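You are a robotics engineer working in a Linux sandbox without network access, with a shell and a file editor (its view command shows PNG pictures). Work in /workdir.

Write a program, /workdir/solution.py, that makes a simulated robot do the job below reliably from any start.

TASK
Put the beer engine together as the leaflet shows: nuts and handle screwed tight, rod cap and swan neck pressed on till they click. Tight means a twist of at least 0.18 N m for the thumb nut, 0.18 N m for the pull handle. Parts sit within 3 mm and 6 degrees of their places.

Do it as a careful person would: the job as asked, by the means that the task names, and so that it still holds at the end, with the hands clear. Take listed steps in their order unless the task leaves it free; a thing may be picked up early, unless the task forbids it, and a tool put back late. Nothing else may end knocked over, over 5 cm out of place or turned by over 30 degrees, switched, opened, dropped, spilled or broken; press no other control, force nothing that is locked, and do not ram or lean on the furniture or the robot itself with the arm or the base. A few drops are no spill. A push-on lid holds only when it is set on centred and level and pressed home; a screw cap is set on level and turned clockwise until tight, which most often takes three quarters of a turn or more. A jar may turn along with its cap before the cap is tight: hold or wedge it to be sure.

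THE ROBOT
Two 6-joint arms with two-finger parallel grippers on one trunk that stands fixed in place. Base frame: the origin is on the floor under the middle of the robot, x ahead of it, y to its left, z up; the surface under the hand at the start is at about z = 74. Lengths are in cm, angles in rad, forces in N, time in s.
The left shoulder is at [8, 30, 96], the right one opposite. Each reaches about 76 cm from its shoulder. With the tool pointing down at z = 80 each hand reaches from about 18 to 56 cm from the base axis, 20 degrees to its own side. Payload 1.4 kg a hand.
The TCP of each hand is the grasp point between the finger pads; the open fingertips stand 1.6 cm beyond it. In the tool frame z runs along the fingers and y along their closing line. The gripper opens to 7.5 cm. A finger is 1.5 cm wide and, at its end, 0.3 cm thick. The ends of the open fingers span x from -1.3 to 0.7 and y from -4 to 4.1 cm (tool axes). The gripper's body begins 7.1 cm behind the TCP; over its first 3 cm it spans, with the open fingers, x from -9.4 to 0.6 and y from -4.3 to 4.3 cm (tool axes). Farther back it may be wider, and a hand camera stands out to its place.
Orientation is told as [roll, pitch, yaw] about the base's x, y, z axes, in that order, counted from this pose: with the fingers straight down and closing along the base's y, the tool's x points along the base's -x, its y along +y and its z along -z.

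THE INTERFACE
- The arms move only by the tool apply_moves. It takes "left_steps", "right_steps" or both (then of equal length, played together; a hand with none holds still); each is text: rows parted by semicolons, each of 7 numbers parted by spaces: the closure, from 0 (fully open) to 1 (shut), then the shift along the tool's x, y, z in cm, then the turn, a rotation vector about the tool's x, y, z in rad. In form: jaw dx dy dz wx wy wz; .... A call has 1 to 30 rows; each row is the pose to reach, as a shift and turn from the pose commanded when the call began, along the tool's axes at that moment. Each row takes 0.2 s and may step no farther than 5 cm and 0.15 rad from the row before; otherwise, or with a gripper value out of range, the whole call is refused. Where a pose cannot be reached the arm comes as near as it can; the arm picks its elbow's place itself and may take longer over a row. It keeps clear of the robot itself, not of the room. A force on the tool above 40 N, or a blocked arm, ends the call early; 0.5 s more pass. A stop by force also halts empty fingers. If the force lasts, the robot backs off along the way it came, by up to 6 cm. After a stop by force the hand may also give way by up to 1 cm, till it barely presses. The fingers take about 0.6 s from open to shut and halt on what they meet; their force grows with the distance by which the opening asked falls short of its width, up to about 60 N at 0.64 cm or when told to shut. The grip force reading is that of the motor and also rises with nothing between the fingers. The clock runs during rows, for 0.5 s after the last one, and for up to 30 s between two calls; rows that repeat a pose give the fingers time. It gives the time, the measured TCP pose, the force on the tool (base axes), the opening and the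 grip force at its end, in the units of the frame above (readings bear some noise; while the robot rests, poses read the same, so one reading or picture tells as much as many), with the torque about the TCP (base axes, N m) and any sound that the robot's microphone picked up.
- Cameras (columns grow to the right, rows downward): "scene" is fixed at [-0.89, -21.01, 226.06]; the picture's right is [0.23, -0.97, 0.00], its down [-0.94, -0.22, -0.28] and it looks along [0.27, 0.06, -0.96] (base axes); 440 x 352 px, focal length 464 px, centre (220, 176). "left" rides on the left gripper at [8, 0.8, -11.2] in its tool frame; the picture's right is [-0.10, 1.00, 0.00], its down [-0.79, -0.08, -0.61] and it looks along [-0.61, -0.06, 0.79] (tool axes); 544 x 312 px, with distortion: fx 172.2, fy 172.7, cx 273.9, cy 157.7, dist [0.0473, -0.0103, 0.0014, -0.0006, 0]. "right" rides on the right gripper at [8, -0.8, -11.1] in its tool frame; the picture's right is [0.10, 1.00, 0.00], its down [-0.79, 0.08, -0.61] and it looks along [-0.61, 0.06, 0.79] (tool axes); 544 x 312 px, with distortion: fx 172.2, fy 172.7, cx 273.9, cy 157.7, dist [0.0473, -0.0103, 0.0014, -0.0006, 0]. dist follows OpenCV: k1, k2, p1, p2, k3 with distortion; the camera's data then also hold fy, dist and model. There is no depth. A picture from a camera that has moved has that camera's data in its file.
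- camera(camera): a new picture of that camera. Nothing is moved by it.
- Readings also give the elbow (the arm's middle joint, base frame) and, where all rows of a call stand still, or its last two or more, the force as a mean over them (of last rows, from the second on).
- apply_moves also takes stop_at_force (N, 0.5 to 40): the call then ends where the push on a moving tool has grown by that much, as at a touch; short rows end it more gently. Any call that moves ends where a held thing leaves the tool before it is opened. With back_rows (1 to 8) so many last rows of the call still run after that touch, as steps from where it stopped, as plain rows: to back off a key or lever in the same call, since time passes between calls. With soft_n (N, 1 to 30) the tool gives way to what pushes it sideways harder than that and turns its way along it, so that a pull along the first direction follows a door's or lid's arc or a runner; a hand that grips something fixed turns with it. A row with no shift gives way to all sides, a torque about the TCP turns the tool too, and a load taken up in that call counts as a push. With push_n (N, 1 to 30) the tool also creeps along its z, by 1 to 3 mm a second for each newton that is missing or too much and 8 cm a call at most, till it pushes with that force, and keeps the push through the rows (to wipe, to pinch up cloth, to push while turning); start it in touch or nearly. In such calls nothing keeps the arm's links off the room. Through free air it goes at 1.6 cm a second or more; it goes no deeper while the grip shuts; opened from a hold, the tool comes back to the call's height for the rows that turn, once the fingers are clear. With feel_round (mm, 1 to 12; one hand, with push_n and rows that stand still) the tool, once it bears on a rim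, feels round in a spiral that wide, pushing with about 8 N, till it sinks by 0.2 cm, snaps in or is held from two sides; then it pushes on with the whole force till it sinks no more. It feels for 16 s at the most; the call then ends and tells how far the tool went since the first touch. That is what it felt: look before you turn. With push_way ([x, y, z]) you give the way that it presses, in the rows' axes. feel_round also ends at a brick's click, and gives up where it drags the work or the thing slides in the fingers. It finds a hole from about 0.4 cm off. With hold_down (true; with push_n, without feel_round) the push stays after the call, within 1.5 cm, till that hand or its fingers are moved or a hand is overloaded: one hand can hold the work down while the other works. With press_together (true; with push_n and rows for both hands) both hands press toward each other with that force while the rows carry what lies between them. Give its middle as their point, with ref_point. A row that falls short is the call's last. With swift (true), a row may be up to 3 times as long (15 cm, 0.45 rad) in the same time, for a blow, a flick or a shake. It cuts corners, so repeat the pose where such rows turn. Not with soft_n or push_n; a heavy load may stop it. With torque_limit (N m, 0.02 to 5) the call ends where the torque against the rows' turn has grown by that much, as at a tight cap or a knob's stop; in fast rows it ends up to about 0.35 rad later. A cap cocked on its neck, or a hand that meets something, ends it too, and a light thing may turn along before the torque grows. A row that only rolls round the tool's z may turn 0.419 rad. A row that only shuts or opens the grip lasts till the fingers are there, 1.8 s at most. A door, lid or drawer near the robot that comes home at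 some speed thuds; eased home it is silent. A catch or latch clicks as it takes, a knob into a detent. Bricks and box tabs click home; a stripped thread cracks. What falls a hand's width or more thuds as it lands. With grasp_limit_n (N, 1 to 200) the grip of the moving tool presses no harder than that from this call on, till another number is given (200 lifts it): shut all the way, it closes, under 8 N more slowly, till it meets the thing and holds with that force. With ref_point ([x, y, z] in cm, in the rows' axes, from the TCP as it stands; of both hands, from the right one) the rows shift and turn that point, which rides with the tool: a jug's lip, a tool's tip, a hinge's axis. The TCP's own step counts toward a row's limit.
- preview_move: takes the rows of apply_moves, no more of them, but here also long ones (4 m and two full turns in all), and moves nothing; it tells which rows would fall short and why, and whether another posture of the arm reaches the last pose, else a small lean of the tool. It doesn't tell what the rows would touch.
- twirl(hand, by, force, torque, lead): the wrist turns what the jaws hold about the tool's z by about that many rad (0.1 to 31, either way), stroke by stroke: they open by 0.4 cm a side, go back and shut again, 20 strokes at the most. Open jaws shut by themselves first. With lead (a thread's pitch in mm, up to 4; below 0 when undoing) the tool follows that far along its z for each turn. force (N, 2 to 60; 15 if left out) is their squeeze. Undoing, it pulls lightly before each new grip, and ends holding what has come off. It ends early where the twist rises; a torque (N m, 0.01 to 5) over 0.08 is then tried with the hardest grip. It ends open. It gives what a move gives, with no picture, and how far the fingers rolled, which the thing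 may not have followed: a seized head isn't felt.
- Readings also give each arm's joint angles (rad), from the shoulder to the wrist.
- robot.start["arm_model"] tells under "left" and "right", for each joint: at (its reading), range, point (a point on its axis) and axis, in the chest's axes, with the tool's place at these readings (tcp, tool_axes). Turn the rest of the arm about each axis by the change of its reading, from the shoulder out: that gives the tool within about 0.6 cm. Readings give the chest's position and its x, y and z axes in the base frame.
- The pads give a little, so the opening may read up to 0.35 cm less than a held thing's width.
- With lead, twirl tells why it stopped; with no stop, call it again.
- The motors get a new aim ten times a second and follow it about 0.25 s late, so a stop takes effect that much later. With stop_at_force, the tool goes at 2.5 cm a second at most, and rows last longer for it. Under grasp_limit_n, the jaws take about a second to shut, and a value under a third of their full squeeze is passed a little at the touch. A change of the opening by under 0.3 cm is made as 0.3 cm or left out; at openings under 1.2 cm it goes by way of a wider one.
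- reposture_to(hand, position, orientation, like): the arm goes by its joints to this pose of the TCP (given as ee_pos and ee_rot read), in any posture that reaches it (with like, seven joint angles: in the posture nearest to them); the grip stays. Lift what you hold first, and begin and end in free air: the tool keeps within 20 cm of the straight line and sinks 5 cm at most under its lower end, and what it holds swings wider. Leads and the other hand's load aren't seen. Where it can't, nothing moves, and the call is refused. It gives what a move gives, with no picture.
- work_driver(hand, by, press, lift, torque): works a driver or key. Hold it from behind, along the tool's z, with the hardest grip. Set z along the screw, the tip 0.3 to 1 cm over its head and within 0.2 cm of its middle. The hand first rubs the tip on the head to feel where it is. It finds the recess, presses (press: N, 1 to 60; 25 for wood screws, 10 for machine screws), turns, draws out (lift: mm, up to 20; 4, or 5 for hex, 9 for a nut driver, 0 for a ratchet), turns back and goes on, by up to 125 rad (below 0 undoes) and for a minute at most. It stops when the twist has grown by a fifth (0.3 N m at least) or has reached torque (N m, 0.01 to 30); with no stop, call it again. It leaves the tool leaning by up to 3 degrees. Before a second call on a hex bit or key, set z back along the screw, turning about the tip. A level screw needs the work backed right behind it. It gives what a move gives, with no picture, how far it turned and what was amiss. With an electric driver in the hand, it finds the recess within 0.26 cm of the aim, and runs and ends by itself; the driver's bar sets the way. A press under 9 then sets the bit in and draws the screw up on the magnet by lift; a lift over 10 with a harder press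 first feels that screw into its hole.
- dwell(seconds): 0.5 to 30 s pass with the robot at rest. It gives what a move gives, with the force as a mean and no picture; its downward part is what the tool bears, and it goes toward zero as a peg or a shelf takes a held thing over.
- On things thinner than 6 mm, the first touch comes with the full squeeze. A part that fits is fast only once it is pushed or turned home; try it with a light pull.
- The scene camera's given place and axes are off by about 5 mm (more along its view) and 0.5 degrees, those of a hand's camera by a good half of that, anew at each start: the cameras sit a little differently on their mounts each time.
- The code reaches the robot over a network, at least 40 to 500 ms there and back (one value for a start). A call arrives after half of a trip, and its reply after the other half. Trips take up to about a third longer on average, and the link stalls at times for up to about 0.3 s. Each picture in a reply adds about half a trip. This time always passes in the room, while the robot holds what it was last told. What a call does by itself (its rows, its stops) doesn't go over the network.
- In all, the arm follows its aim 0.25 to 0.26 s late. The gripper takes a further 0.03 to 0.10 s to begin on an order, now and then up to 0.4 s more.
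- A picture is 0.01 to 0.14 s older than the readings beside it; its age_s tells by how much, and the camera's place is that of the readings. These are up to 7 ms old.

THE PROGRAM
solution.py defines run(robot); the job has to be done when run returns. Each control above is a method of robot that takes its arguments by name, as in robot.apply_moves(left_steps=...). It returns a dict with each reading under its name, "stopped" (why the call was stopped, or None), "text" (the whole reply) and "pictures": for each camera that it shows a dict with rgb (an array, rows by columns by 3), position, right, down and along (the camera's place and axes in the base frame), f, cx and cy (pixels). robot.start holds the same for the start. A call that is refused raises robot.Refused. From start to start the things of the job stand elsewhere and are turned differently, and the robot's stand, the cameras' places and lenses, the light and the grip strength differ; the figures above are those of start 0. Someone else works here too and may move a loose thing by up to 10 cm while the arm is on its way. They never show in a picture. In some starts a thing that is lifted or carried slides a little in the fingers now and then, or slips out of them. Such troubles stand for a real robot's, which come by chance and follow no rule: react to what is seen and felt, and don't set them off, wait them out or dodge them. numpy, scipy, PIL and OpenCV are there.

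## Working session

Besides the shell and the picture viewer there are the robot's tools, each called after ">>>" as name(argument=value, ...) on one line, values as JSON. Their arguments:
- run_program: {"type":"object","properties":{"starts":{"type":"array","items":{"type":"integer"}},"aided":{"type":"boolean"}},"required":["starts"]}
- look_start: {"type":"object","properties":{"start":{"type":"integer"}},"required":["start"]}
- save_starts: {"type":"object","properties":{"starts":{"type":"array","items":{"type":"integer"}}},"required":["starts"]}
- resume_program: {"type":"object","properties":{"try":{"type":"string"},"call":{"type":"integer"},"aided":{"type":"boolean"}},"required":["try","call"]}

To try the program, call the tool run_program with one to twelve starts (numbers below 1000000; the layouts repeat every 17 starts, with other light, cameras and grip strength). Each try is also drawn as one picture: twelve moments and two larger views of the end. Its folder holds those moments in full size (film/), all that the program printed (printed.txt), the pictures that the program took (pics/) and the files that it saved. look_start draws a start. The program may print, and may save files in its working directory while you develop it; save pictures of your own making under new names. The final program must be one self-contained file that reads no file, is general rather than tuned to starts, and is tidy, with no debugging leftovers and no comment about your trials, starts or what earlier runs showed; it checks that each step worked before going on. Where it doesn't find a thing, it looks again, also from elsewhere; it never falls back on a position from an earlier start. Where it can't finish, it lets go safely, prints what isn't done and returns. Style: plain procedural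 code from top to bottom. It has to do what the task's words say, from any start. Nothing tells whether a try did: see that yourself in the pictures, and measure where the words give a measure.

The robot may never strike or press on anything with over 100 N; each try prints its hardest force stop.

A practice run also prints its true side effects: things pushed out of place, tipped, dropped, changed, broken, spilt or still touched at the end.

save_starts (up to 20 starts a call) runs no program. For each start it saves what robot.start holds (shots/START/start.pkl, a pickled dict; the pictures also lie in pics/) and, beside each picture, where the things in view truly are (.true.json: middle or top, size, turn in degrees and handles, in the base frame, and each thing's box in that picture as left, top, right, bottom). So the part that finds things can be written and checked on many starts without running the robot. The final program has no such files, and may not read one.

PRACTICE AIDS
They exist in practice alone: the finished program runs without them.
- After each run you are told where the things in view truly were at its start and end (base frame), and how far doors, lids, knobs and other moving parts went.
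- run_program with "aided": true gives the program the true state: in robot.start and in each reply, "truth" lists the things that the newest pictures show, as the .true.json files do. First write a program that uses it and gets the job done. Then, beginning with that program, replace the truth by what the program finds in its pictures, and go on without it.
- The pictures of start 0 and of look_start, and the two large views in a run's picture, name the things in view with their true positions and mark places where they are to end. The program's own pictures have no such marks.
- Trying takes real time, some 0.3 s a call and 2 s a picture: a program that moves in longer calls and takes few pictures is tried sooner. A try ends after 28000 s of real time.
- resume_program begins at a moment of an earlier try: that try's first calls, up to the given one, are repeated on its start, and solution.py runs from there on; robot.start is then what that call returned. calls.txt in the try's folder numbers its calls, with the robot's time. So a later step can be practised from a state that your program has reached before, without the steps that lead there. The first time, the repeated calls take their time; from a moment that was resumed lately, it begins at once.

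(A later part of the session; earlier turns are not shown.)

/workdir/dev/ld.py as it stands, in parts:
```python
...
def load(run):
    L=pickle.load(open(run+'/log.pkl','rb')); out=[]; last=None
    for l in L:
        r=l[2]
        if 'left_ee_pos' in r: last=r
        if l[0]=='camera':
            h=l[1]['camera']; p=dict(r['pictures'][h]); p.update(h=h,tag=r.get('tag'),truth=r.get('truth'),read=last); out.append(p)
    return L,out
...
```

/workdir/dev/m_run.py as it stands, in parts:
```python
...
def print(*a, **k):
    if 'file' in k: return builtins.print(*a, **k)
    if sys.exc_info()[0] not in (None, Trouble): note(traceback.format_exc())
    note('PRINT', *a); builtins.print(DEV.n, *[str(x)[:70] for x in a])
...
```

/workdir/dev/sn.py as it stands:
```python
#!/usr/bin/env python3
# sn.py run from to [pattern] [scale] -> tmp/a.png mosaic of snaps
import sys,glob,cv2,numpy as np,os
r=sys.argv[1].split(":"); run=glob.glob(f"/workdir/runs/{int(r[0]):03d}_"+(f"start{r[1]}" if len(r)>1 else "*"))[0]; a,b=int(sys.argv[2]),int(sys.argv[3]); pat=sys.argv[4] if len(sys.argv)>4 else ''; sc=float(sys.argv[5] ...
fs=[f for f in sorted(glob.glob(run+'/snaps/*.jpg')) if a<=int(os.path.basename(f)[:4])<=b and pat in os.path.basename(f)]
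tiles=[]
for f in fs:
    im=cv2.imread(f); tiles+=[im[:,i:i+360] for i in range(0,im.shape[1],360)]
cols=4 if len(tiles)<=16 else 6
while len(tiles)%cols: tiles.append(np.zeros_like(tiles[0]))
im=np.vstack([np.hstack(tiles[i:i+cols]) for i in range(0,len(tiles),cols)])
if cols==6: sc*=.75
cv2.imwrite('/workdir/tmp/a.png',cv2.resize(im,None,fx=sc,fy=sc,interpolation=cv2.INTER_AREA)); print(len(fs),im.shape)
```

```bash
cd /workdir && sed -n '/^def grips/,$p' src/50_hand.py; sed -n '/^def model/,$p' src/40_models.py | cut -c1-200
```

```text
def grips(kind, arm):
    """The ways to hold a kind of part: tool poses in the part's frame, widths and worth."""
    if arm.side in kind.grips:
        return kind.grips[arm.side]
    pad = pad_points(-2)
    tilts = spin(EY, -np.r_[-180:20:10, 20:70:5, 70:180:10] * DEG) @ pose(axes=DOWN)
    hands = (tilts[:, None] @ pose([(0.2, 0, -0.7), (0.1, 0, -1.15)])).reshape(-1, 4, 4)
    found = []
    for closing, width, worth, points in kind.sites:
        frames = pose(axes=[upright_to(sign * closing) for sign in (1, -1)]) @ SIDEWAYS
        if closing[2] == 0:
            frames = spin(EZ, np.arctan2(-closing[0], closing[1]) + np.array([0, np.pi]))
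        frames = frames[:1] if len(kind.spins) > 2 else frames
        G = (pose(points)[:, None, None] @ frames[:, None] @ hands).reshape(-1, 4, 4)
        G = G[gaps(kind.shape, carry(G, jaw_balls(arm, width + 0.3)), arm.balls[:, 3], 0.2) > 0.03]
        errors = pose([(x, 0, z) for x, z in ((-0.2, 0), (0.2, 0), (0, 0.2), (0.2, 0.2), (-0.2, 0.2))])
        fingers = carry(G[:, None] @ errors, jaw_balls(arm, width + 0.3)).reshape(-1, len(arm.balls), 3)
        safe = (gaps(kind.shape, fingers, arm.balls[:, 3], 0.2) > 0.03).reshape(len(G), len(errors))
        worth, hold = worth * 0.7 ** np.sum(~safe, 1), np.ones(len(G))
        for side in (-1, 1):
            spots = carry(G, pad + side * width / 2 * EY)
            touch = gaps(kind.shape, spots.reshape(-1, 1, 3), 0, 0.1).reshape(len(G), len(pad)) < 0.025
            count = touch.sum(1) + 1e-6
            spread = touch @ np.sum(pad ** 2, 1) / count - np.sum((touch @ pad / count[:, None]) ** 2, 1)
            hold = np.minimum(hold, (count > 5) * np.sqrt(np.sqrt(np.abs(spread)) / 0.45))
        found.append((G[hold > 0], np.full(np.sum(hold > 0), width), (worth * hold)[hold > 0]))
    kind.grips[arm.side] = [np.concatenate(column) for column in zip(*found)]
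    return kind.grips[arm.side]
def model(body, sites, ups, spins=ROUND, squeeze=40, weight=0, rolls=()):
    """A kind of part.

    Sites are the places to grip it: closing line, width, worth and points. Ups are the directions
    that may point up when it lies on the table. Spins are the turns that leave it looking the same.
    Rolls are the widths of the grips in which it may turn about its own z.
    """
    rests = pose(axes=[upright_to(up).T for up in ups])
    sides = outline(body, np.array([0, 1e3, 0]))[0]
    rests[:, 2, 3] = -carry(rests, sides)[..., 2].min(1)
    return SimpleNamespace(shape=body, sites=sites, rests=rests, spins=spins, squeeze=squeeze, weight=weight, rolls=rolls,
                           grips={}, middle=(sides.min(0) + sides.max(0)) / 2, span=np.ptp(sides, axis=0))


KINDS = {
    "sealing ring": model(
        shape(disc(2.9, 0, 0.5, RED, bore=2.37)),
        [(EY, 0.53, 1, [(0, y, z) for y in (-2.635, 2.635) for z in (0.55, 0.7, 0.85)])], tipped(0), squeeze=15),
    "inlet poppet": model(
        shape(disc(0.57, 0, 1.17, WHITE) + disc(1.4, 1.17, 1.52, WHITE) + disc(0.64, 1.52, 2.65, WHITE)),
        [(EY, 1.28, 1, on_axis(2.3, 2.55, 2.8)), (EY, 2.8, 0.4, on_axis(1.3, 1.6, 2)), (EY, 1.12, 0.8, on_axis(0, 0.4))],
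        tipped(0, 54, 90, 124, 180), squeeze=25),
    "pump cylinder": model(
        shape(disc(2.72, 0, 7.5, GLASS, bore=2.33)),
        [(EY, 5.44, 1, on_axis(1, 2.5, 4, 5, 6, 6.8))], tipped(0, 90), squeeze=25),
    "piston": model(
        shape(disc(2.25, 0, 1.77, WHITE) + disc(2.25, 1.77, 2.15, BLACK) + disc(2.25, 2.15, 2.5, WHITE)
              + disc(0.48, 2.5, 9.69, STEEL) + disc(0.33, 9.69, 12, STEEL)),
        [(EY, 0.96, 1, on_axis(4.5, 6, 7.5, 8.5)), (EY, 0.66, 0.7, on_axis(11.2))], tipped(0, 101, 90)),
    "cylinder head": model(
        head_shape(),
        [(EX, 5.58, 1, [(0, y, z) for y in (-4.2, -3.2, -2.4, 2.4, 3.2, 4.2) for z in (0.5, 0.9, 1.3)]),
         (EZ, 1.1, 0.6, [(x, y, 0.95) for x in (-2, 0, 2) for y in (-4.5, -3.3, 3.3, 4.5)])],
        [EZ, unit(np.array([-0.15, 0, -1])), -EX, EY, -EY], ROUND[:1], 55),
    "thumb nut": model(
        shape(disc(0.78, 0, 0.47, BRASS) + disc(1.3, 0.47, 1.58, BRASS, bore=0.28)),
        [(EY, 2.6, 1, on_axis(0.3, 0.7, 1.0, 1.3, 1.6))], tipped(0, 90, 180)),
    "gland bush": model(
        shape(disc(0.7, 0, 0.98, BLUE, bore=0.52) + disc(1.2, 0.98, 2.19, BLUE, bore=0.52)),
        [(EY, 2.4, 1, on_axis(0.8, 1.2, 1.6, 2.0))], tipped(0, 90, 180)),
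    "rocker arm": model(
        rocker_shape(),
        [(EX, 1.46, 0.8, on_axis(3.0, 3.5, 3.8)), (EX, 4.3, 1, on_axis(1.6, 2.0, 2.4)),
         (EY, 2.4, 1, on_axis(1.2, 1.8)), (EY, 1.96, 0.7, [(-3.8, 0, z) for z in (0.4, 1.0)]),
         (EZ, 0.88, 0.6, [(-3.8, y, 0.44) for y in (-0.3, 0.3)])],
        [EZ, EY, -EY], ROUND[:1], 55),
    "rod cap": model(
        shape(disc(0.92, 0, 1.45, RED) + disc(0.92, 1.45, 1.8, RED, top=0.36, rims=(0, 0))),
        [(EY, 1.84, 1, on_axis(0.4, 0.8, 1.1, 1.4))], tipped(0, 90, 160), squeeze=55),
    "pivot pin": model(
        shape(disc(0.39, 0, 4.35, STEEL) + disc(0.83, 4.35, 6.16, BRASS)),
        [(EY, 1.64, 1, on_axis(5.0, 5.4, 5.8)), (EY, 0.78, 0.4, on_axis(2.6))], tipped(90, 84, 180)),
    "drip catcher": model(
        shape(box(-5, 5, -2.8, 2.8, 0, 1.95, STEEL)),
        [(EY, 5.6, 1, [(x, 0, z) for x in (-3.5, -2, 0, 2, 3.5) for z in (1.3, 1.9)]),
         (EZ, 1.95, 0.6, [(x, y, 0.97) for x in (-3, 0, 3) for y in (-2, 2)])],
        [EZ, EY, -EY], ROUND[::36], 30),
    "swan neck": model(
        neck_shape(),  # Best gripped so that the hand's own camera sees which way the spout points.
        [(ROUND[a // 5, :3, 0], 0.88, worth * {0: 0.3, 15: 0.6, 30: 1}.get(a, 0.12), on_axis(z))
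         for a in range(0, 180, 15) for z, worth in ((6, 1), (8.5, 0.9), (11, 0.5))],
        [EY, -EY], ROUND[:1], 55, rolls=(0.88,)),
    "pump clip": model(
        clip_shape(),
        [(EY, 0.34, 1, [(x, -3.02, z) for x, z in ((0, 6.9), (-1.6, 6.3), (1.6, 6.3), (-2.2, 4.7), (2.2, 4.7))]),
         (EX, 6.86, 0.25, [(0, -1.7, z) for z in (2.9, 3.4, 3.9, 4.4)]), (EX, 3.0, 0.5, on_axis(0.6, 1.2))],
        [EZ, EY, unit(np.array([0, -0.85, -0.5]))], ROUND[:1], rolls=(3.0, 6.86)),
    "pull handle": model(
        handle_shape(), [(EY, 3.64, 1, on_axis(13.4)), (EY, 2.88, 0.6, on_axis(16.7)), (EY, 3.3, 0.6, on_axis(1.4))],
        tipped(0, 89), squeeze=55, weight=3.8),
}
FIRM = ("cylinder head", "thumb nut", "gland bush", "rocker arm", "rod cap", "pivot pin", "pump clip")
BASE = base_shape()
PEG_BOARD = board_shape()
PARTS_BLOCK = shape(box(-10, 10, -7.5, 7.5, 0, 2, WOOD))
SHEET = spin(EX, -27 * DEG)
# Other things: what shows of each, and the room that it takes. The leaflet is told by its foot against the table.
BYSTANDERS = [("leaflet", shape([], loop(list(carry(SHEET, [(-21, 0, 0), (21, 0, 0), (21, 0, 29.7), (-21, 0, 29.7)]))),
                                box(-21, 21, 0.1, 0.6, 0.8, 6, WHITE, SHEET) + box(-21, 21, -3, -0.8, 0.1, 0.3, GREY)),
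               shape([], unseen=box(-21.5, 21.5, -0.4, 1, -1, 30, MOTLEY, SHEET) + box(-18, 18, 4, 19, 0, 7, MOTLEY))),
              ("tin", shape(disc(3.6, 0, 10.2, RED)), shape(disc(3.9, 0, 10.5, MOTLEY)))]
# What each holder holds: the part, its pose on the holder, and how deep it is sunk in it.
HOLDERS = [("parts block", PARTS_BLOCK, [("swan neck", shift(6.15, 4, 0.25), 1.8)]),
           ("peg board", PEG_BOARD, [("sealing ring", shift(-6.5, 0, 2.78), 0), ("pull handle", shift(7.5, 2, 2.15), 1.4),
                                     ("pivot pin", shift(1.55, 1.85, 2.85) @ SIDEWAYS, 0)])]
LOOSE_PARTS = ("cylinder head", "drip catcher", "pump clip", "piston", "thumb nut", "thumb nut", "gland bush", "rod cap",
               "inlet poppet", "rocker arm", "pump cylinder")
```

```bash
cd /workdir && sed -n '5,20p;134,228p' src/70_plan.py; sed -n '366,380p' src/70_plan.py; sed -n '/^def moved/,$p' src/30_vision.py | cut -c1-190; sed -n '/^def shape/,/^def outline/p' src/10_shapes.py | grep -A3 "^def "
```

```text
ROOM = shape([], unseen=box(-40, 160, -160, 160, TABLE - 40, TABLE, WOOD) + box(-30, 17.2, -46, 46, TABLE, 90.5, BLACK)
             + box(-30, 9.2, -17.2, 17.2, 88, 140, BLACK))


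def scenery(*without):
    """The (shape, pose) pairs of everything on the table but the given things and what the hands hold."""
    skipped = [id(thing) for thing in without + tuple(arm.load for arm in world.arms)]
    return [(BASE, world.engine)] + [(thing.shape, thing.T) for thing in world.things if id(thing) not in skipped]


def keep_out(arm, T=None):
    """The room round an arm that the robot does not let the other arm enter."""
    body = gather(arm_body(arm, T))
    body.size += 2.2
    return [(body, np.eye(4))]

def paced(poses, gap, loaded):
    """Picks rows from closely spaced poses, the shorter the nearer they come to things."""
    step = np.clip(1.2 + 1.3 * gap[1:], 1.2, 3.2 if loaded else 4.4)
    time = np.r_[0, np.cumsum(pace(poses[:-1], poses[1:]) / step + 1e-6)]
    n = int(time[-1]) + 1
    return poses[np.unique(np.searchsorted(time, np.arange(1, n + 1) / n * time[-1] - 1e-9))]


def follow(arm, rows, width=None):
    """Runs along a route, setting the opening if given, and comes to rest; tells whether the tool got to its end."""
    rows, arm.lag = np.array([now(arm), *rows, rows[-1]]), np.zeros(6)
    changed = np.cumsum(~setting_out(rows[:-1], rows[0], rows[-1])) > 0
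    send(arm, rows[1:], jaws=None if width is None else np.where(changed, 1 - width / OPEN, arm.jaw))
    resync(arm)
    return pace(now(arm), rows[-1]) < 3


def travel(arm, goal, width=None):
    """Takes the tool to a pose by a way that keeps clear, and sets the opening of an empty hand."""
    for _ in range(3):
        rows = route(arm, goal, arm.width if width is None else width)
        if rows is not None and follow(arm, rows, width):
            return
        park(other(arm))
    raise Trouble(f"no clear way for the {arm.side} arm")


def park(arm):
    """Takes an arm out of the way, high at its own side; tells whether it is there."""
    goal = pose((26, 39 * SIDE[arm.side], 106), turn(0.4 * SIDE[arm.side] * EZ) @ turn(-0.45 * EY) @ DOWN)
    if pace(now(arm), goal) < 3:
        return True
    rows = route(arm, goal, arm.width)
    return rows is not None and follow(arm, rows)


# ---------------------------------------------------------------- planning grips

def narrow(score, check):
    """Lowers each positive score to what the check gives for its index."""
    alive = np.flatnonzero(score > 0)
    for first in range(0, len(alive), 2000):
        some = alive[first:first + 2000]
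        score[some] = np.minimum(score[some], check(some))


def stands(arm, part, places, G, widths, rise, wider, thin=1, step=None):
    """For each place of the part and each grip, how well the hand can hold it there and bring it there.

    Rise is the shift by which the part leaves its place, and the jaws open by wider to let go. For a step, the hand
    should leave room for the other to watch, be free to turn a threaded part, and press with a short lever on its weak
    wrist. Gives the scores, the tool poses and the shifts by which the open hand backs off, each for the part's best spin.
    """
    spins = part.kind.spins[::thin] if len(part.kind.spins) > 2 else part.kind.spins
    grid = (len(places), len(G), len(spins))
    tools = (places[:, None, None] @ spins @ G[:, None]).reshape(-1, 4, 4)
    place, grip, _ = np.unravel_index(np.arange(len(tools)), grid)
    shut, wide, around = widths[grip], np.minimum(widths[grip] + wider, OPEN), obstacles(part)
    corners = [(0, 0, 1.4), (-9, 4, -7), (-9, -4, -7), arm.mount[:3, 3], (0, 0, -16)]
    score = 1.0 * (carry(tools, corners)[..., 2].min(1) > TABLE)
    narrow(score, lambda i: ease(arm, tools[i], wide[i], around))
    score = np.minimum.accumulate([np.roll(score.reshape(grid), k, 2) for k in range(step.sweep if step else 1)]).mean(0).ravel()
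    for share in np.linspace(1, 0, int(length(rise) / 1.5) + 1, endpoint=False):
        narrow(score, lambda i: ease(arm, pose(share * rise) @ tools[i], shut[i], around))

    def backing(i, way):
        backed = pose(way[i]) @ tools[i]
        local = carry(inverse(places[place[i]]) @ backed, jaw_balls(arm, wide[i]))
        return ease(arm, backed, wide[i], around) * (gaps(part.shape, local, arm.balls[:, 3], 0.2) > 0.12)

    backs = np.stack([-3.5 * tools[:, :3, 2], 3.5 * unit(EZ - 0.4 * tools[:, :3, 2])])
    ways = np.stack([score, 0.95 * score])
    for scores, back in zip(ways, backs):
        for share in (1, 0.25, 0.6):
            narrow(scores, lambda i: backing(i, share * back))
    roomy = 1.05 * ways.max(0)
    narrow(roomy, lambda i: roomy[i] * (0.95 + 0.05 * np.clip(slack(arm, angles(arm, tools[i])), 0, 1)))
    if step:
        roomy *= 1 - 0.8 * np.maximum(SIDE[arm.side] * tools[:, 1, 2], 0) ** 2
    if step and step.pressed:
        narrow(roomy, lambda i: roomy[i] * (0.01 / np.abs(wind_up(arm, angles(arm, tools[i]), EZ)).max(1)) ** 2)
    best = roomy.reshape(grid).argmax(2) + grid[2] * np.arange(grid[0] * grid[1]).reshape(grid[:2])
    return roomy[best], tools[best], backs[ways.argmax(0)[best], best]


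def seat_stands(arm, part, step, G, widths):
    """Like stands, for each way in which the part may lean as it comes to its seat."""
    seats = world.engine @ step.seat @ step.leans
    score, tools, backs = (np.concatenate(column) for column in zip(*(
        stands(arm, part, seat[None], G, widths, (step.entries[0] + 1.5) * way_out(step), step.wider, 1, step)
        for seat in seats)))
    askew = length(untwist((step.leans[:, None] @ part.kind.spins).reshape(-1, 4, 4))[:, 3:]).reshape(len(seats), -1)
    return score * (1 - askew.min(1, keepdims=True) / (25 * DEG)), tools, backs


                             gather([(obstacles(part), np.eye(4))] + working))
    eyes, index = np.unique(eyes.round(3), axis=0, return_inverse=True)
    worth = (0.1 + length(np.cross(unit(focus - eyes), unit(focus - (worker_poses[0] @ worker.mount)[:3, 3]))) ** 2)
    for spots, tool in zip(points, worker_poses):
        hiding = gather(scenery(part) + arm_body(worker, tool))
        hiding = subset(hiding, hiding.colour != GLASS)
        worth *= np.array([0.1 + np.mean(first_hits(hiding, eye, spots).min(0) > 0.97) for eye in eyes]) ** 2
    worth = (worth / length(focus - eyes))[index.ravel()] * (1 - 0.002 * np.minimum(pace(tools, now(arm)), 100))
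    worth *= in_picture(arm, tools, points.reshape(-1, 3)).mean(1) ** 2
    worth *= 0.05 + np.minimum(in_picture(arm, tools, carry(world.engine, BASE.edges[::20, :3])).mean(1), 0.6)
    for best in np.argsort(-worth)[:30:6]:
        rows = route(arm, tools[best], OPEN, 2)
        if rows is not None and follow(arm, rows, OPEN):
            return
    raise Trouble(f"no view of the {part.name} from the side")
def moved(T, frame, step):
    """A pose after a shift and turn that are given in the frame."""
    return frame @ twist(step) @ inverse(frame) @ T


def refine(pairs, frame, start, reaches):
    """Moves shapes onto the edges of pictures by robust least squares.

    Each pair is a view, the solids that may hide things in it, a shape, its pose and its play. The
    unknowns x have a standard normal prior, and move the shape against that view by play @ x in the frame.
    """
    x = np.array(start, float)
    for reach in reaches:
        rows = [np.zeros((0, len(x) + 3))]
        for number, (view, cover, body, T, play) in enumerate(pairs):
            _, points, pixels, normals = seen_edges(view, body, moved(T, frame, play @ x), cover)
            if len(points):
                slope = pixel_slopes(view, points, pixels, frame @ pose((play @ x)[:3]))
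                rows.append(np.column_stack([np.einsum("ni,nij->nj", normals, slope) @ play,
                                             *find_edges(view, pixels, normals, reach), [number] * len(points)]))
        rows = np.vstack(rows)
        A, (offsets, clear, owner), step = rows[:, :-3], rows[:, -3:].T, 0 * x
        for scale in (0.7 * reach, 0.45 * reach, 0.3 * reach):
            weights = 0.6 * clear / (1 + ((offsets - A @ step) / scale) ** 2) ** 2 / max(1, reach / 2) ** 2
            known = A.T @ (A * weights[:, None]) + np.eye(len(x))
            step = np.linalg.solve(known, A.T @ (weights * offsets) - x)
        x += step
    support = np.bincount(owner.astype(int), clear * np.exp(-((offsets - A @ step) / 0.9) ** 2), len(pairs))
    counts = np.bincount(owner.astype(int), minlength=len(pairs))
    return SimpleNamespace(x=x, doubt=np.linalg.inv(known), counts=counts, scores=support / (counts + 8),
                           count=counts.sum(), score=support.sum() / (counts.sum() + 8))


def ray_play(view, body, T, frame):
    """A shift along the sight line that stands for the doubt about how large a shape looks."""
    way = carry(T, [body.edges[:, :3].mean(0)])[0] - view.T[:3, 3]
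    return np.r_[0.07 * way @ frame[:3, :3] / np.ptp(body.edges[:, :3], axis=0).max(), 0, 0, 0]


def fit(sights, body, T, frame, play, tries=3, loose=False):
    """Searches the prior's range for the pose that suits the (view, cover) pairs best and refines it.

    A loose fit does not trust the shape's apparent size. The result holds the play that is left.
    """
    play = np.diag(play)[:, np.array(play) > 0] if np.ndim(play) == 1 else play
    n, seen = play.shape[1], []
    for view, cover in sights:
        _, points, pixels, normals = seen_edges(view, body, T, cover)
        thin = slice(None, None, len(points) // 250 + 1)
        if len(points):
            seen.append((view, points[thin], normals[thin],
                         pixel_slopes(view, points[thin], pixels[thin], frame) @ play))
    starts = [np.zeros(n)]
    sway = max([np.median(length(np.einsum("ni,nij->nj", normals, slope))) for _, _, normals, slope in seen] + [0])
    if sway > 0.8 and tries > 1:
        chance = np.random.default_rng(0)
        crowd = chance.normal(0, 1.2, (900, n))
        for blur, scatter in ((min(sway / 4, 3), 0.4), (min(sway / 8, 2), 0.2), (0.7, 0)):
            moves = moved(np.eye(4), frame, crowd @ play.T)
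            merit = np.hstack([agreement(view, project(view, carry(moves, points)), normals, blur)
                               for view, points, normals, _ in seen]).mean(1)
            best = crowd[np.argsort(-merit * np.exp(-0.01 * np.sum(crowd ** 2, 1)))[:60]]
            crowd = np.vstack([best, np.repeat(best, 12, 0) + chance.normal(0, scatter, (720, n))])
        for x in best:
            apart = [np.sqrt(np.mean((seen[0][3] @ (x - other)) ** 2)) for other in starts[1:]]
            if len(starts) < tries and min(apart + [9]) > 1.5:
                starts.append(x)
    pairs = [(view, cover, body, T, np.hstack([play, np.outer(ray_play(view, body, T, frame), loose * own)]))
             for (view, cover), own in zip(sights, np.eye(len(sights)))]
    found = max((refine(pairs, frame, np.r_[x, np.zeros(len(sights))], (4, 2.5, 1.6)) for x in starts),
                key=lambda f: f.score * np.exp(-0.01 * f.x @ f.x))
    found = refine(pairs, frame, found.x, (1.6, 1.4))
    found.T, found.play = moved(T, frame, play @ found.x[:n]), play @ np.linalg.cholesky(found.doubt[:n, :n])
    return found
def shape(solids, marks=(), unseen=()):
    """A body made of solids. Marks are further edges; unseen solids fill space but show no edge."""
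    edges = [e for s in solids for e in solid_edges(s)] + list(marks)
    flanks = [solid_flanks(s) for s in solids if s.round]
--
def gather(placed):
    """The solids of several (shape, pose) pairs as one body without edges."""
    body = {k: np.concatenate([getattr(s, k) for s, _ in placed]) for k in ("size", "bore", "round", "colour")}
    return SimpleNamespace(T=np.concatenate([T @ s.T for s, T in placed]), **body)
--
def merge(placed):
    """Several (shape, pose) pairs as one shape."""
    body = gather(placed)
    body.edges, body.flanks = (np.vstack([np.hstack([carry(T, rows[:, :3]), rows[:, 3:6] @ T[:3, :3].T, rows[:, 6:]])
--
def subset(body, keep):
    return SimpleNamespace(**{k: getattr(body, k)[keep] for k in ("T", "size", "bore", "round", "colour")})


def distances(body, points):
    """Signed distance of each point (n x 3) from each solid, as solids x n."""
    q = np.abs((points.astype("f4") - body.T[:, None, :3, 3].astype("f4")) @ body.T[:, :3, :3].astype("f4"))
    size, is_round = body.size.astype("f4")[:, None], body.round[:, None]
--
def gaps(body, centres, radii, most=2.5):
    """For each set of balls (sets x balls x 3), the least distance from the solids, up to most."""
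    flat = centres.reshape(-1, 3).astype("f4")
    radii = np.broadcast_to(radii, centres.shape[:-1]).ravel().astype("f4")
--
def first_hits(body, eye, targets, swell=0.0):
    """For each solid, the share of the way from the eye at which each sight line enters it."""
    axes = body.T[:, :3, :3]
    o = ((eye - body.T[:, None, :3, 3]) @ axes).astype("f4")
--
def outline(body, eye):
```

```bash
cd /workdir && python3 dev/lg.py 47:33 225 300 all | grep -v "load\|sight" | cut -c1-100 | head -50; python3 dev/lg.py 47:33 990 1051 all | grep -v "load\|sight" | cut -c1-60 | head -40
```

```text
== 047_start33
225  . r 1 at [.01 -.01 16.53] F [-2 0 14] w .92 
226  . r 1 at [-.01 -.18 16.34] F [-3 -1 13] w .92 
227  . r 2 at [.07 -.11 16.2] F [-2 -2 16] w .92 
228  . r 1 at [.01 -.16 15.86] F [-4 0 16] w .92 
229  . r 3 at [.06 -.16 15.51] F [-2 -1 17] w .92 
230  . r 3 at [.08 -.23 15.24] F [-4 -1 19] w .92 
231  . r 2 at [.12 -.27 14.99] F [-5 -3 23] w .92 
232  . r 2 at [.05 -.31 14.55] F [-5 -2 22] w .92 
233  . r 3 at [.01 -.26 14.32] F [-7 -2 24] w .92 
234  . r 2 at [-.06 -.17 14.3] F [-5 0 25] w .92 
235  . r 2 at [-.26 .66 16.] F [0 0 7] w .92 
237 m [-.07 .25 8.52] z[-1.1 6.2] yaw104.5 sc [.46 .64 .16 .45 .46 .31] e-t [.19 -.4 .09] tt 7 z [82
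238  . r 6 at [-.14 .27 15.92] F [-5 -1 5] w .92 
239  . r 1 at [-.31 .03 15.78] F [1 0 7] w .92 
240  . r 1 at [-.18 .06 15.68] F [-1 0 10] w .92 
241  . r 1 at [-.29 .05 15.58] F [-6 -2 12] w .92 
242  . r 1 at [-.24 .07 15.52] F [-5 -2 13] w .92 
243  . r 1 at [-.2 .06 15.41] F [-5 -1 14] w .92 
244  . r 1 at [-.21 .01 15.29] F [-5 -1 15] w .92 
245  . r 1 at [-.07 .05 15.22] F [-6 -1 17] w .92 
246  . r 1 at [-.01 .12 15.17] F [-6 -1 18] w .92 
247  . r 1 at [-.04 .16 15.12] F [-6 -1 18] w .92 
248  . r 1 at [-.01 -.03 14.87] F [-1 0 18] w .92 
249  . r 2 at [.04 -.02 14.68] F [-5 -1 20] w .92 
250  . r 2 at [.08 -.01 14.27] F [-6 -1 21] w .92 
251  . r 3 at [-.03 -.06 14.07] F [-5 -1 23] w .92 
252  . r 2 at [-.07 .01 13.99] F [-5 -1 26] w .92 
253  . r 1 at [-.03 -. 13.94] F [-3 -1 25] w .95 
254  . r 1 at [-.06 .08 13.81] F [-8 -2 28] w .95 
255  . r 1 at [-.06 .04 13.78] F [-2 -1 27] w .92 
256  . r 1 at [-.51 1.12 15.72] F [-4 -2 5] w .95 stopped in row 1 (right hand): the arm was blocked
256 PRINT piston: the right arm stopped in row 1 (right hand): the arm was blocked; the commanded po
257  . r 8 at [-.37 .4 20.13] F [-1 0 -4] w .92
259  . r 4 at [.2 -.16 19.37] F [0 1 0] w .92
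260  . l 5 at [-14.68 1.29 12.87] F [-3 2 0] w 7.5
263 INHAND piston [.44 .03 -.91] [-. 26.6 -.1]
263 m [.25 -.02 11.7] z[-.2 2.1] yaw90.4 sc [.52 .57 .09 .5 .47 .07] e-t [.38 -.41 .1] tt 2 z [85.4,
264  . r 6 at [.03 -.22 17.89] F [1 0 -1] w .92
266 m [.16 .15 10.28] z[. .4] yaw89.9 sc [.5 .53 .13 .48 .57 .17] e-t [.37 -.45 .08] tt 0 z [84.2, 9
267  . r 5 at [-.01 -.28 17.9] F [-3 0 0] w .92
269 m [-.06 .12 10.38] z[.1 -.4] yaw90.0 sc [.53 .53 .21 .49 .56 .2] e-t [.36 -.44 .08] tt 0 z [84.3
270  . r 5 at [-.05 -.23 17.14] F [-1 0 -1] w .92
271  . r 4 at [-.1 .04 16.98] F [-2 -1 3] w .92
272  . r 1 at [-.08 .04 16.99] F [-2 0 3] w .92
273  . r 1 at [-.11 .01 16.78] F [-2 -2 6] w .92
274  . r 1 at [-.11 .02 16.81] F [-1 0 5] w .92
275  . r 1 at [-.07 . 16.69] F [4 0 6] w .92
276  . r 1 at [-.07 -.01 16.66] F [2 0 7] w .92
278 m [-.22 .49 9.54] z[-.1 -1.] yaw90.1 sc [.54 .55 .05 .47 .55 .12] e-t [.26 -.36 .14] tt 1 z [83.
== 047_start33
990  . r 2 at [8.9 -8.13 14.99] F [-2 -1 1] w 1.68
991  . r 1 at [9.07 -7.96 15.02] F [-10 -2 1] w 1.68
992  . r 2 at [8.99 -8. 14.99] F [-13 -2 3] w 1.68
994 m [8.52 -2.19 14.14] z[.5 -57.3] yaw3.2 sc [.47 .26 .37 
995  . r 5 at [8.95 -8.47 15.3] F [-4 0 -1] w 1.68
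997 m [8.65 -2.43 14.62] z[.1 -57.3] yaw0.8 sc [.48 .24 .38 
998  . r 5 at [9.05 -8.17 15.4] F [-2 0 0] w 1.68
1000 m [8.64 -2.17 14.78] z[-.1 -57.3] yaw-.3 sc [.47 .32 .3
1001  . r 5 at [8.88 -8.05 15.39] F [-8 -1 4] w 1.68
1002  . r 1 at [8.91 -7.96 15.35] F [-9 -4 4] w 1.71
1003  . r 1 at [8.84 -7.92 15.33] F [-7 -5 7] w 1.71
1004  . r 1 at [8.93 -7.88 15.37] F [-15 -3 3] w 1.71
1006 m [8.61 -2.1 14.77] z[-1.1 -57.3] yaw-1.1 sc [.47 .3 .3
1007  . r 5 at [8.92 -8.16 15.35] F [-3 0 0] w 1.71
1009 m [8.58 -2.24 14.73] z[-.2 -57.3] yaw-.4 sc [.46 .24 .3
1010  . r 5 at [8.78 -8.06 15.04] F [-6 -1 0] w 1.71
1011  . r 1 at [8.88 -7.98 15.] F [-2 -1 -1] w 1.71
1012  . r 1 at [8.86 -7.95 14.96] F [-7 0 2] w 1.71
1013  . r 1 at [8.84 -7.86 15.] F [-4 -2 2] w 1.71
1015 m [8.27 -2.19 14.06] z[.3 -57.3] yaw3.0 sc [.46 .23 .37
1016  . r 5 at [8.95 -8.42 15.21] F [-2 0 0] w 1.71
1018 m [8.42 -2.53 14.51] z[.3 -57.3] yaw1.3 sc [.46 .21 .39
1019  . r 5 at [9.02 -8.11 15.29] F [-3 0 -1] w 1.71
1021 m [8.54 -2.2 14.68] z[.2 -57.3] yaw-.1 sc [.47 .23 .38 
1022  . r 5 at [8.94 -8.03 15.09] F [-9 1 0] w 1.71
1023  . r 1 at [8.99 -7.99 15.12] F [-6 0 2] w 1.71
1024  . r 1 at [8.89 -7.87 15.17] F [-5 -2 3] w 1.71
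1025  . r 1 at [8.92 -7.85 15.13] F [-14 -3 4] w 1.71
1027 m [8.44 -2.17 14.29] z[.1 -57.3] yaw2.9 sc [.46 .23 .37
1028  . r 5 at [8.99 -8.2 15.36] F [-2 0 0] w 1.71
1030 m [8.47 -2.3 14.7] z[.1 -57.3] yaw0.5 sc [.46 .22 .38 .
1031  . r 5 at [9.08 -7.51 15.38] F [-4 -1 0] w 1.71
1032  . r 5 at [9.15 -6.85 15.52] F [-4 1 0] w 1.71
1034 m [8.78 -.89 15.] z[-.2 -57.3] yaw-1.5 sc [.48 .25 .38 
1035  . r 5 at [9.05 -6.19 15.49] F [-4 2 0] w 1.71
1036  . r 5 at [9.03 -5.36 15.41] F [-6 -1 0] w 1.71
1037  . r 6 at [9. -4.54 15.47] F [-4 0 0] w 1.71
1038  . r 6 at [9.03 -3.76 15.38] F [-5 0 0] w 1.71
1039  . r 4 at [8.9 -3.77 15.42] F [-10 -1 3] w 1.71
```

```bash
cd /workdir && python3 dev/lg.py 47:33 171 224 all | grep -v "load\|sight" | cut -c1-130 | tail -32; python3 dev/sn.py 47:33 215 263 measure 1
```

```text
189 m [.17 -.18 10.25] z[-.4 .6] yaw105.2 sc [.52 .66 .38 .45 .53 .38] e-t [.16 -.41 .05] tt 2 z [84.1, 96.2] | sup [-.02 .06 2.58
190  . r 5 at [.07 -.38 18.05] F [-2 -1 -1] w .9 
192 m [.04 .06 10.18] z[. .3] yaw104.9 sc [.5 .66 .38 .45 .52 .45] e-t [.17 -.43 .08] tt 1 z [84.0, 96.2] | sup [-.03 .06 2.58] z[
193  . r 5 at [.09 -.44 17.49] F [1 -1 6] w .9 
194  . r 3 at [. -.36 17.41] F [1 1 9] w .9 
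195  . r 1 at [.1 -.32 17.3] F [-8 -2 7] w .9 
196  . r 1 at [.09 -.32 17.27] F [-5 -2 9] w .9 
197  . r 1 at [.02 -.46 17.17] F [-6 -1 10] w .9 
198  . r 1 at [.12 -.4 17.16] F [-6 -2 9] w .9 
200 m [.02 .06 9.68] z[-. 1.3] yaw104.7 sc [.5 .63 .39 .45 .5 .29] e-t [.28 -.41 .08] tt 2 z [83.5, 95.7] | sup [-.04 .06 2.58] z[
201  . r 4 at [.02 -.22 17.31] F [-2 -1 8] w .9 
202  . r 1 at [.11 -.21 17.16] F [-2 0 9] w .92 
203  . r 1 at [.1 -.24 17.06] F [-4 -1 12] w .9 
204  . r 1 at [.03 -.29 17.] F [-2 -1 12] w .9 
205  . r 1 at [.09 -.26 16.92] F [-5 -2 12] w .9 
206  . r 1 at [.05 -.31 16.84] F [-2 0 13] w .9 
207  . r 1 at [.14 -.34 16.78] F [-1 0 13] w .9 
208  . r 1 at [.09 -.4 16.71] F [-3 0 14] w .9 
209  . r 1 at [.12 -.43 16.69] F [-3 0 14] w .9 
210  . r 1 at [.17 -.49 16.51] F [2 1 14] w .9 
211  . r 2 at [-.12 -.15 17.] F [-1 -1 6] w .92 
213 m [-.03 .16 9.34] z[-.2 1.8] yaw104.8 sc [.48 .64 .36 .45 .55 .37] e-t [.24 -.44 .04] tt 3 z [83.1, 95.4] | sup [-.04 .09 2.57
214  . r 5 at [-.11 -.15 16.94] F [-3 -1 6] w .92 
215  . r 1 at [-.11 -.24 16.77] F [-4 -1 8] w .92 
216  . r 2 at [-.09 -.19 16.68] F [-3 -1 13] w .92 
217  . r 1 at [-.08 -.13 16.59] F [-3 0 15] w .92 
218  . r 1 at [-.14 .02 17.04] F [-5 -3 0] w .92 
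220 m [-.03 .21 9.33] z[-.4 2.8] yaw104.8 sc [.48 .64 .24 .46 .54 .43] e-t [.28 -.41 .03] tt 4 z [83.1, 95.4] | sup [-.03 .1 2.56]
221  . r 5 at [-.01 -.04 16.9] F [-3 -1 4] w .92 
222  . r 1 at [-.17 .04 16.87] F [-1 -1 7] w .92 
223  . r 1 at [.07 .04 16.71] F [-1 0 11] w .92 
224  . r 2 at [-.07 -.02 16.62] F [-4 -1 12] w .92 
3 (720, 1440, 3)
```

View /workdir/tmp/a.png

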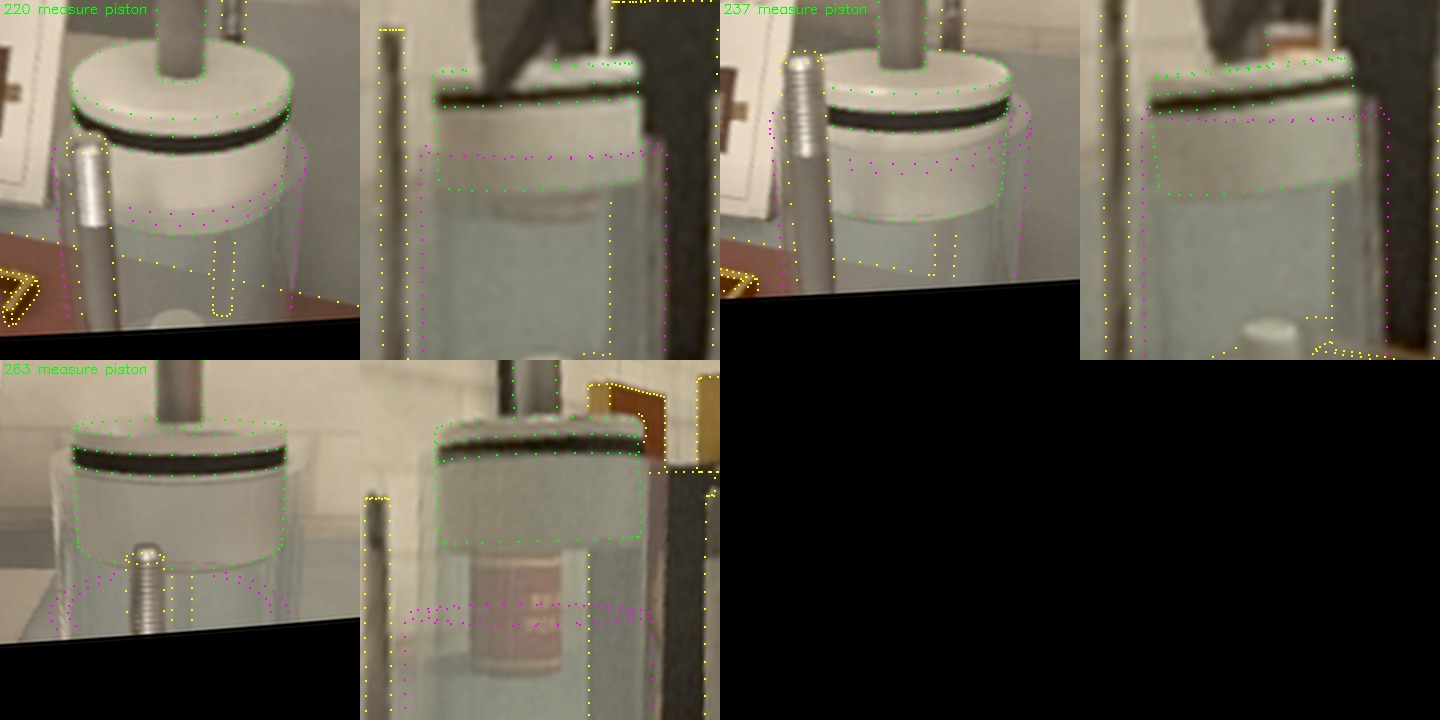

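```bash
cd /workdir && for s in 17 19 20 24 26 27 28 29 31 32 33; do echo -n "$s: "; grep "measure pivot" runs/047_start$s/log.txt | tail -n +2 | sed -E 's/.*pin \[ *([-0-9.]+) +([-0-9.]+) +([-0-9.]+) *\].*/\1,\2,\3/' | tail -9 | tr '\n' ' '; echo; done; python3 dev/sn.py 47:33 1000 1034 measure 0.9
```

```text
17: 8.43,-2.21,14.84 8.59,-2.32,14.68 8.6,-2.34,14.5 8.57,-2.29,14.81 8.85,-3.5,14.55 8.55,-2.38,14.96 8.55,-2.24,14.78 8.36,-0.75,14.81 8.83,2.35,14.63 
19: 8.49,-2.26,14.73 8.64,-0.83,14.75 8.65,2.51,14.68 
20: 8.58,-2.3,14.86 8.65,-2.28,14.63 7.69,-2.05,14.64 8.67,-2.15,14.83 8.57,-2.18,14.71 7.9,-2.04,14.48 8.63,-2.3,14.79 8.51,-1.14,14.81 8.24,2.31,14.72 
24: 8.2,-2.52,14.71 8.48,-2.33,14.74 8.78,-0.53,15.06 8.32,2.24,14.62 
26: 8.5,-2.42,14.6 8.46,-2.26,14.73 9.07,-1.15,15.33 8.37,2.22,14.67 
27: 8.76,-2.5,14.54 8.54,-2.32,14.64 8.1,-1.94,14.35 8.6,-2.43,14.8 8.58,-0.85,14.77 8.31,2.38,14.64 
28: 8.63,-2.38,14.57 8.45,-2.33,14.68 8.64,-0.54,15.1 8.35,2.37,14.63 
29: 8.4,-2.37,14.47 8.52,-2.5,14.56 8.66,-2.17,14.77 8.45,-0.92,14.81 8.45,2.31,14.61 
31: 8.38,-2.26,14.57 8.55,-2.22,14.85 8.64,-0.56,14.86 8.47,2.33,14.61 
32: 8.57,-2.51,14.77 8.37,-1.93,14.08 8.51,-2.2,14.62 8.73,-2.34,14.82 8.52,-0.88,14.8 8.43,2.44,14.67 
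33: 8.61,-2.1,14.77 8.58,-2.24,14.73 8.27,-2.19,14.06 8.42,-2.53,14.51 8.54,-2.2,14.68 8.44,-2.17,14.29 8.47,-2.3,14.7 8.78,-0.89,15. 8.57,2.28,14.71 
9 (1080, 2160, 3)
```

View /workdir/tmp/a.png

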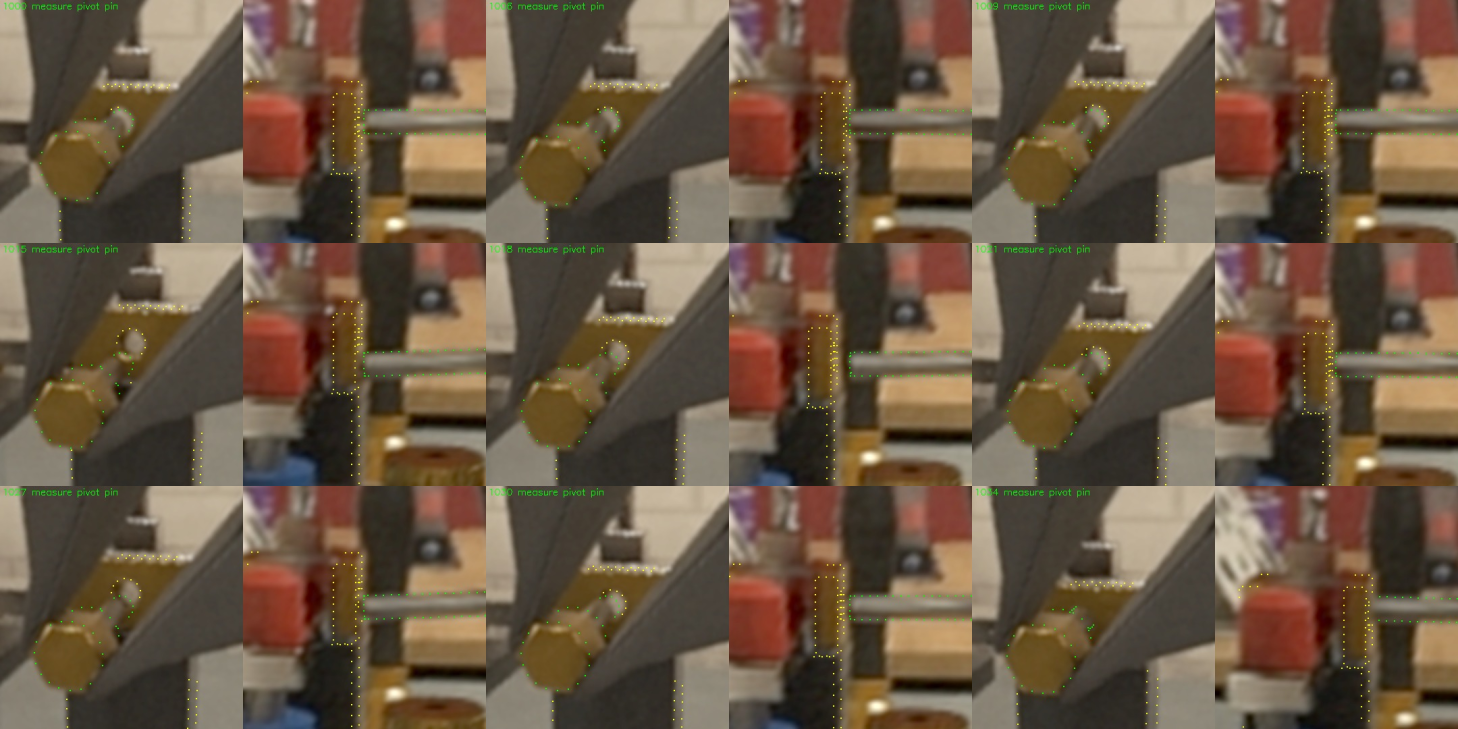

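```bash
cd /workdir && python3 - <<'E'
import pickle,numpy as np
rows=pickle.load(open('tmp/ask.pkl','rb'))
for name in ("sealing ring","inlet poppet","pump cylinder","piston","cylinder head","gland bush","rocker arm","rod cap","drip catcher","swan neck","pump clip"):
    R=[r for r in rows if r[0]==name]
    print(name)
    print('   ',' | '.join(f"{r[1]}:{np.hypot(*r[9][:2]):.2f},{r[9][2]:.2f},{r[10]}"+(f",y{r[11]:.0f}/{r[12]+90:.0f}" if name in('swan neck','drip catcher','pump clip','rocker arm') else '') for r in R).replace('0.','.'))
E
grep -il "engine\|base" shots/0/pics/*.true.json | head -1 | xargs python3 -c "
import json,sys
d=json.load(open(sys.argv[1])); d=d['things'] if isinstance(d,dict) else d
print([ (t['name'],t['yaw']) for t in d][:20])"
```

```text
sealing ring
    17:.07,.00,76.4 | 17:.07,.01,76.4 | 19:.02,.00,76.4 | 19:.02,.00,76.4 | 20:.04,.03,76.4 | 20:.04,.02,76.4 | 21:.05,.03,76.4 | 21:.04,.02,76.4 | 24:.06,.01,76.4 | 24:.06,.01,76.4 | 26:.05,.01,76.4 | 26:.04,.02,76.4 | 27:.05,.04,76.4 | 27:.05,.05,76.4 | 28:.05,.03,76.4 | 28:.04,.03,76.4 | 29:.05,-.27,77.5 | 29:.03,-.28,77.5 | 29:.03,-.26,77.3 | 29:.01,.01,77.3 | 31:.09,.00,76.4 | 31:.09,.01,76.4 | 32:.07,.01,76.4 | 32:.06,.01,76.4 | 33:.05,-.00,76.4 | 33:.04,-.00,76.4
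inlet poppet
    17:.03,.17,77.9 | 19:.04,-.07,77.9 | 20:.01,-.06,77.9 | 21:.02,-.03,77.9 | 24:.02,-.04,77.9 | 26:.06,.15,77.9 | 27:.01,-.03,77.9 | 28:.01,-.03,77.9 | 29:.04,.04,77.9 | 31:.04,.16,77.9 | 32:.04,-.06,77.9 | 33:.05,-.05,77.9
pump cylinder
    17:.02,.04,8.4 | 19:.06,.05,8.4 | 20:.08,.00,8.4 | 21:.06,.02,8.4 | 24:.03,.02,8.5 | 26:.04,.07,8.4 | 27:.04,-.01,8.4 | 28:.06,.04,8.4 | 29:.03,.01,8.4 | 31:.05,.02,8.4 | 32:.05,.03,8.4 | 33:.10,.04,8.4
piston
    17:.07,.08,83.8 | 19:.15,.09,83.8 | 20:.14,.02,83.8 | 21:.03,.33,84.0 | 24:.11,.11,83.8 | 26:.06,.17,83.9 | 27:.11,.08,83.8 | 28:.10,.12,83.9 | 29:.12,.09,83.8 | 31:.13,.05,83.8 | 32:.14,.06,83.8 | 33:.09,.05,83.9
cylinder head
    17:.07,.08,85.0 | 17:.06,.10,85.0 | 19:.06,.08,85.0 | 19:.06,-.04,85.0 | 20:.06,.09,85.0 | 20:.09,.05,85.0 | 21:.04,.08,85.0 | 21:.11,.04,85.0 | 24:.05,-.02,85.0 | 24:.04,.07,85.0 | 26:.03,-.05,85.0 | 26:.05,.06,85.0 | 27:.09,.05,85.0 | 27:.09,.08,85.0 | 28:.08,.04,85.0 | 28:.10,.06,85.0 | 29:.09,.04,85.0 | 29:.10,.07,85.0 | 31:.04,.09,85.0 | 31:.03,.05,85.0 | 32:.06,.05,85.0 | 32:.09,.03,85.0 | 33:.03,.09,85.0 | 33:.05,.06,85.0
gland bush
    17:.03,-.02,85.5 | 19:.02,.11,85.5 | 20:.03,.11,85.5 | 21:.05,.09,85.5 | 24:.03,.06,85.5 | 26:.03,.25,85.7 | 27:.00,.07,85.7 | 28:.01,.08,85.5 | 29:.00,-.06,85.5 | 31:.03,.13,85.5 | 32:.03,.04,85.5 | 33:.05,.07,85.5
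rocker arm
    17:.05,.06,9.2,y0/0 | 19:.07,.05,9.2,y0/0 | 20:.01,.07,9.2,y-1/-1 | 24:.11,.07,9.2,y0/1 | 26:.10,.08,9.2,y0/0 | 27:.14,.07,9.2,y0/0 | 28:.12,.05,9.2,y0/0 | 29:.07,.02,9.2,y-0/-1 | 31:.13,.04,9.2,y-1/-1 | 32:.08,.05,9.2,y0/0 | 33:.09,.05,9.2,y-0/0
rod cap
    17:.03,.03,89.6 | 19:.01,.07,89.6 | 20:.08,.07,89.6 | 24:.05,.05,89.6 | 26:.06,-.01,89.6 | 27:.01,.08,89.6 | 28:.01,.03,89.6 | 29:.01,.00,89.6 | 31:.08,-.05,89.6 | 32:.04,-.02,89.6 | 33:.05,-.00,89.6
drip catcher
    17:.18,.06,77.2,y-0/181 | 19:.07,-.09,77.2,y-0/0 | 20:.15,.08,77.2,y-0/180 | 24:.06,.08,77.2,y-0/0 | 26:.02,.06,77.2,y-0/180 | 27:.04,.05,77.2,y0/1 | 28:.06,.06,77.2,y1/0 | 29:.19,.09,77.2,y1/1 | 31:.03,-.11,77.2,y-0/0 | 32:.05,.07,77.2,y0/180 | 33:.06,.08,77.2,y-0/180
swan neck
    17:.08,-.12,93.0,y1/4 | 20:.25,-.03,93.0,y-1/1 | 24:.22,-.08,93.0,y0/3 | 26:.17,-.04,93.0,y0/2 | 27:.18,-.05,93.0,y-0/1 | 28:.24,-.04,93.0,y2/6 | 31:.22,.01,93.0,y1/1 | 32:.07,-.04,93.0,y-0/10 | 33:.22,-.10,93.0,y0/2
pump clip
    17:.04,.21,94.3,y-0/-1 | 20:.07,.11,94.3,y1/-1 | 24:.07,.08,94.3,y-1/-1 | 26:.12,.05,94.3,y0/-1 | 27:.10,.10,94.3,y0/0 | 28:.06,.04,94.3,y0/-1 | 32:.08,.09,94.3,y0/0 | 33:.06,-.01,94.3,y0/0Traceback (most recent call last):
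  File "<string>", line 3, in <module>
    d=json.load(open(sys.argv[1])); d=d['things'] if isinstance(d,dict) else d
                     ~~~~~~~~^^^
IndexError: list index out of range
```

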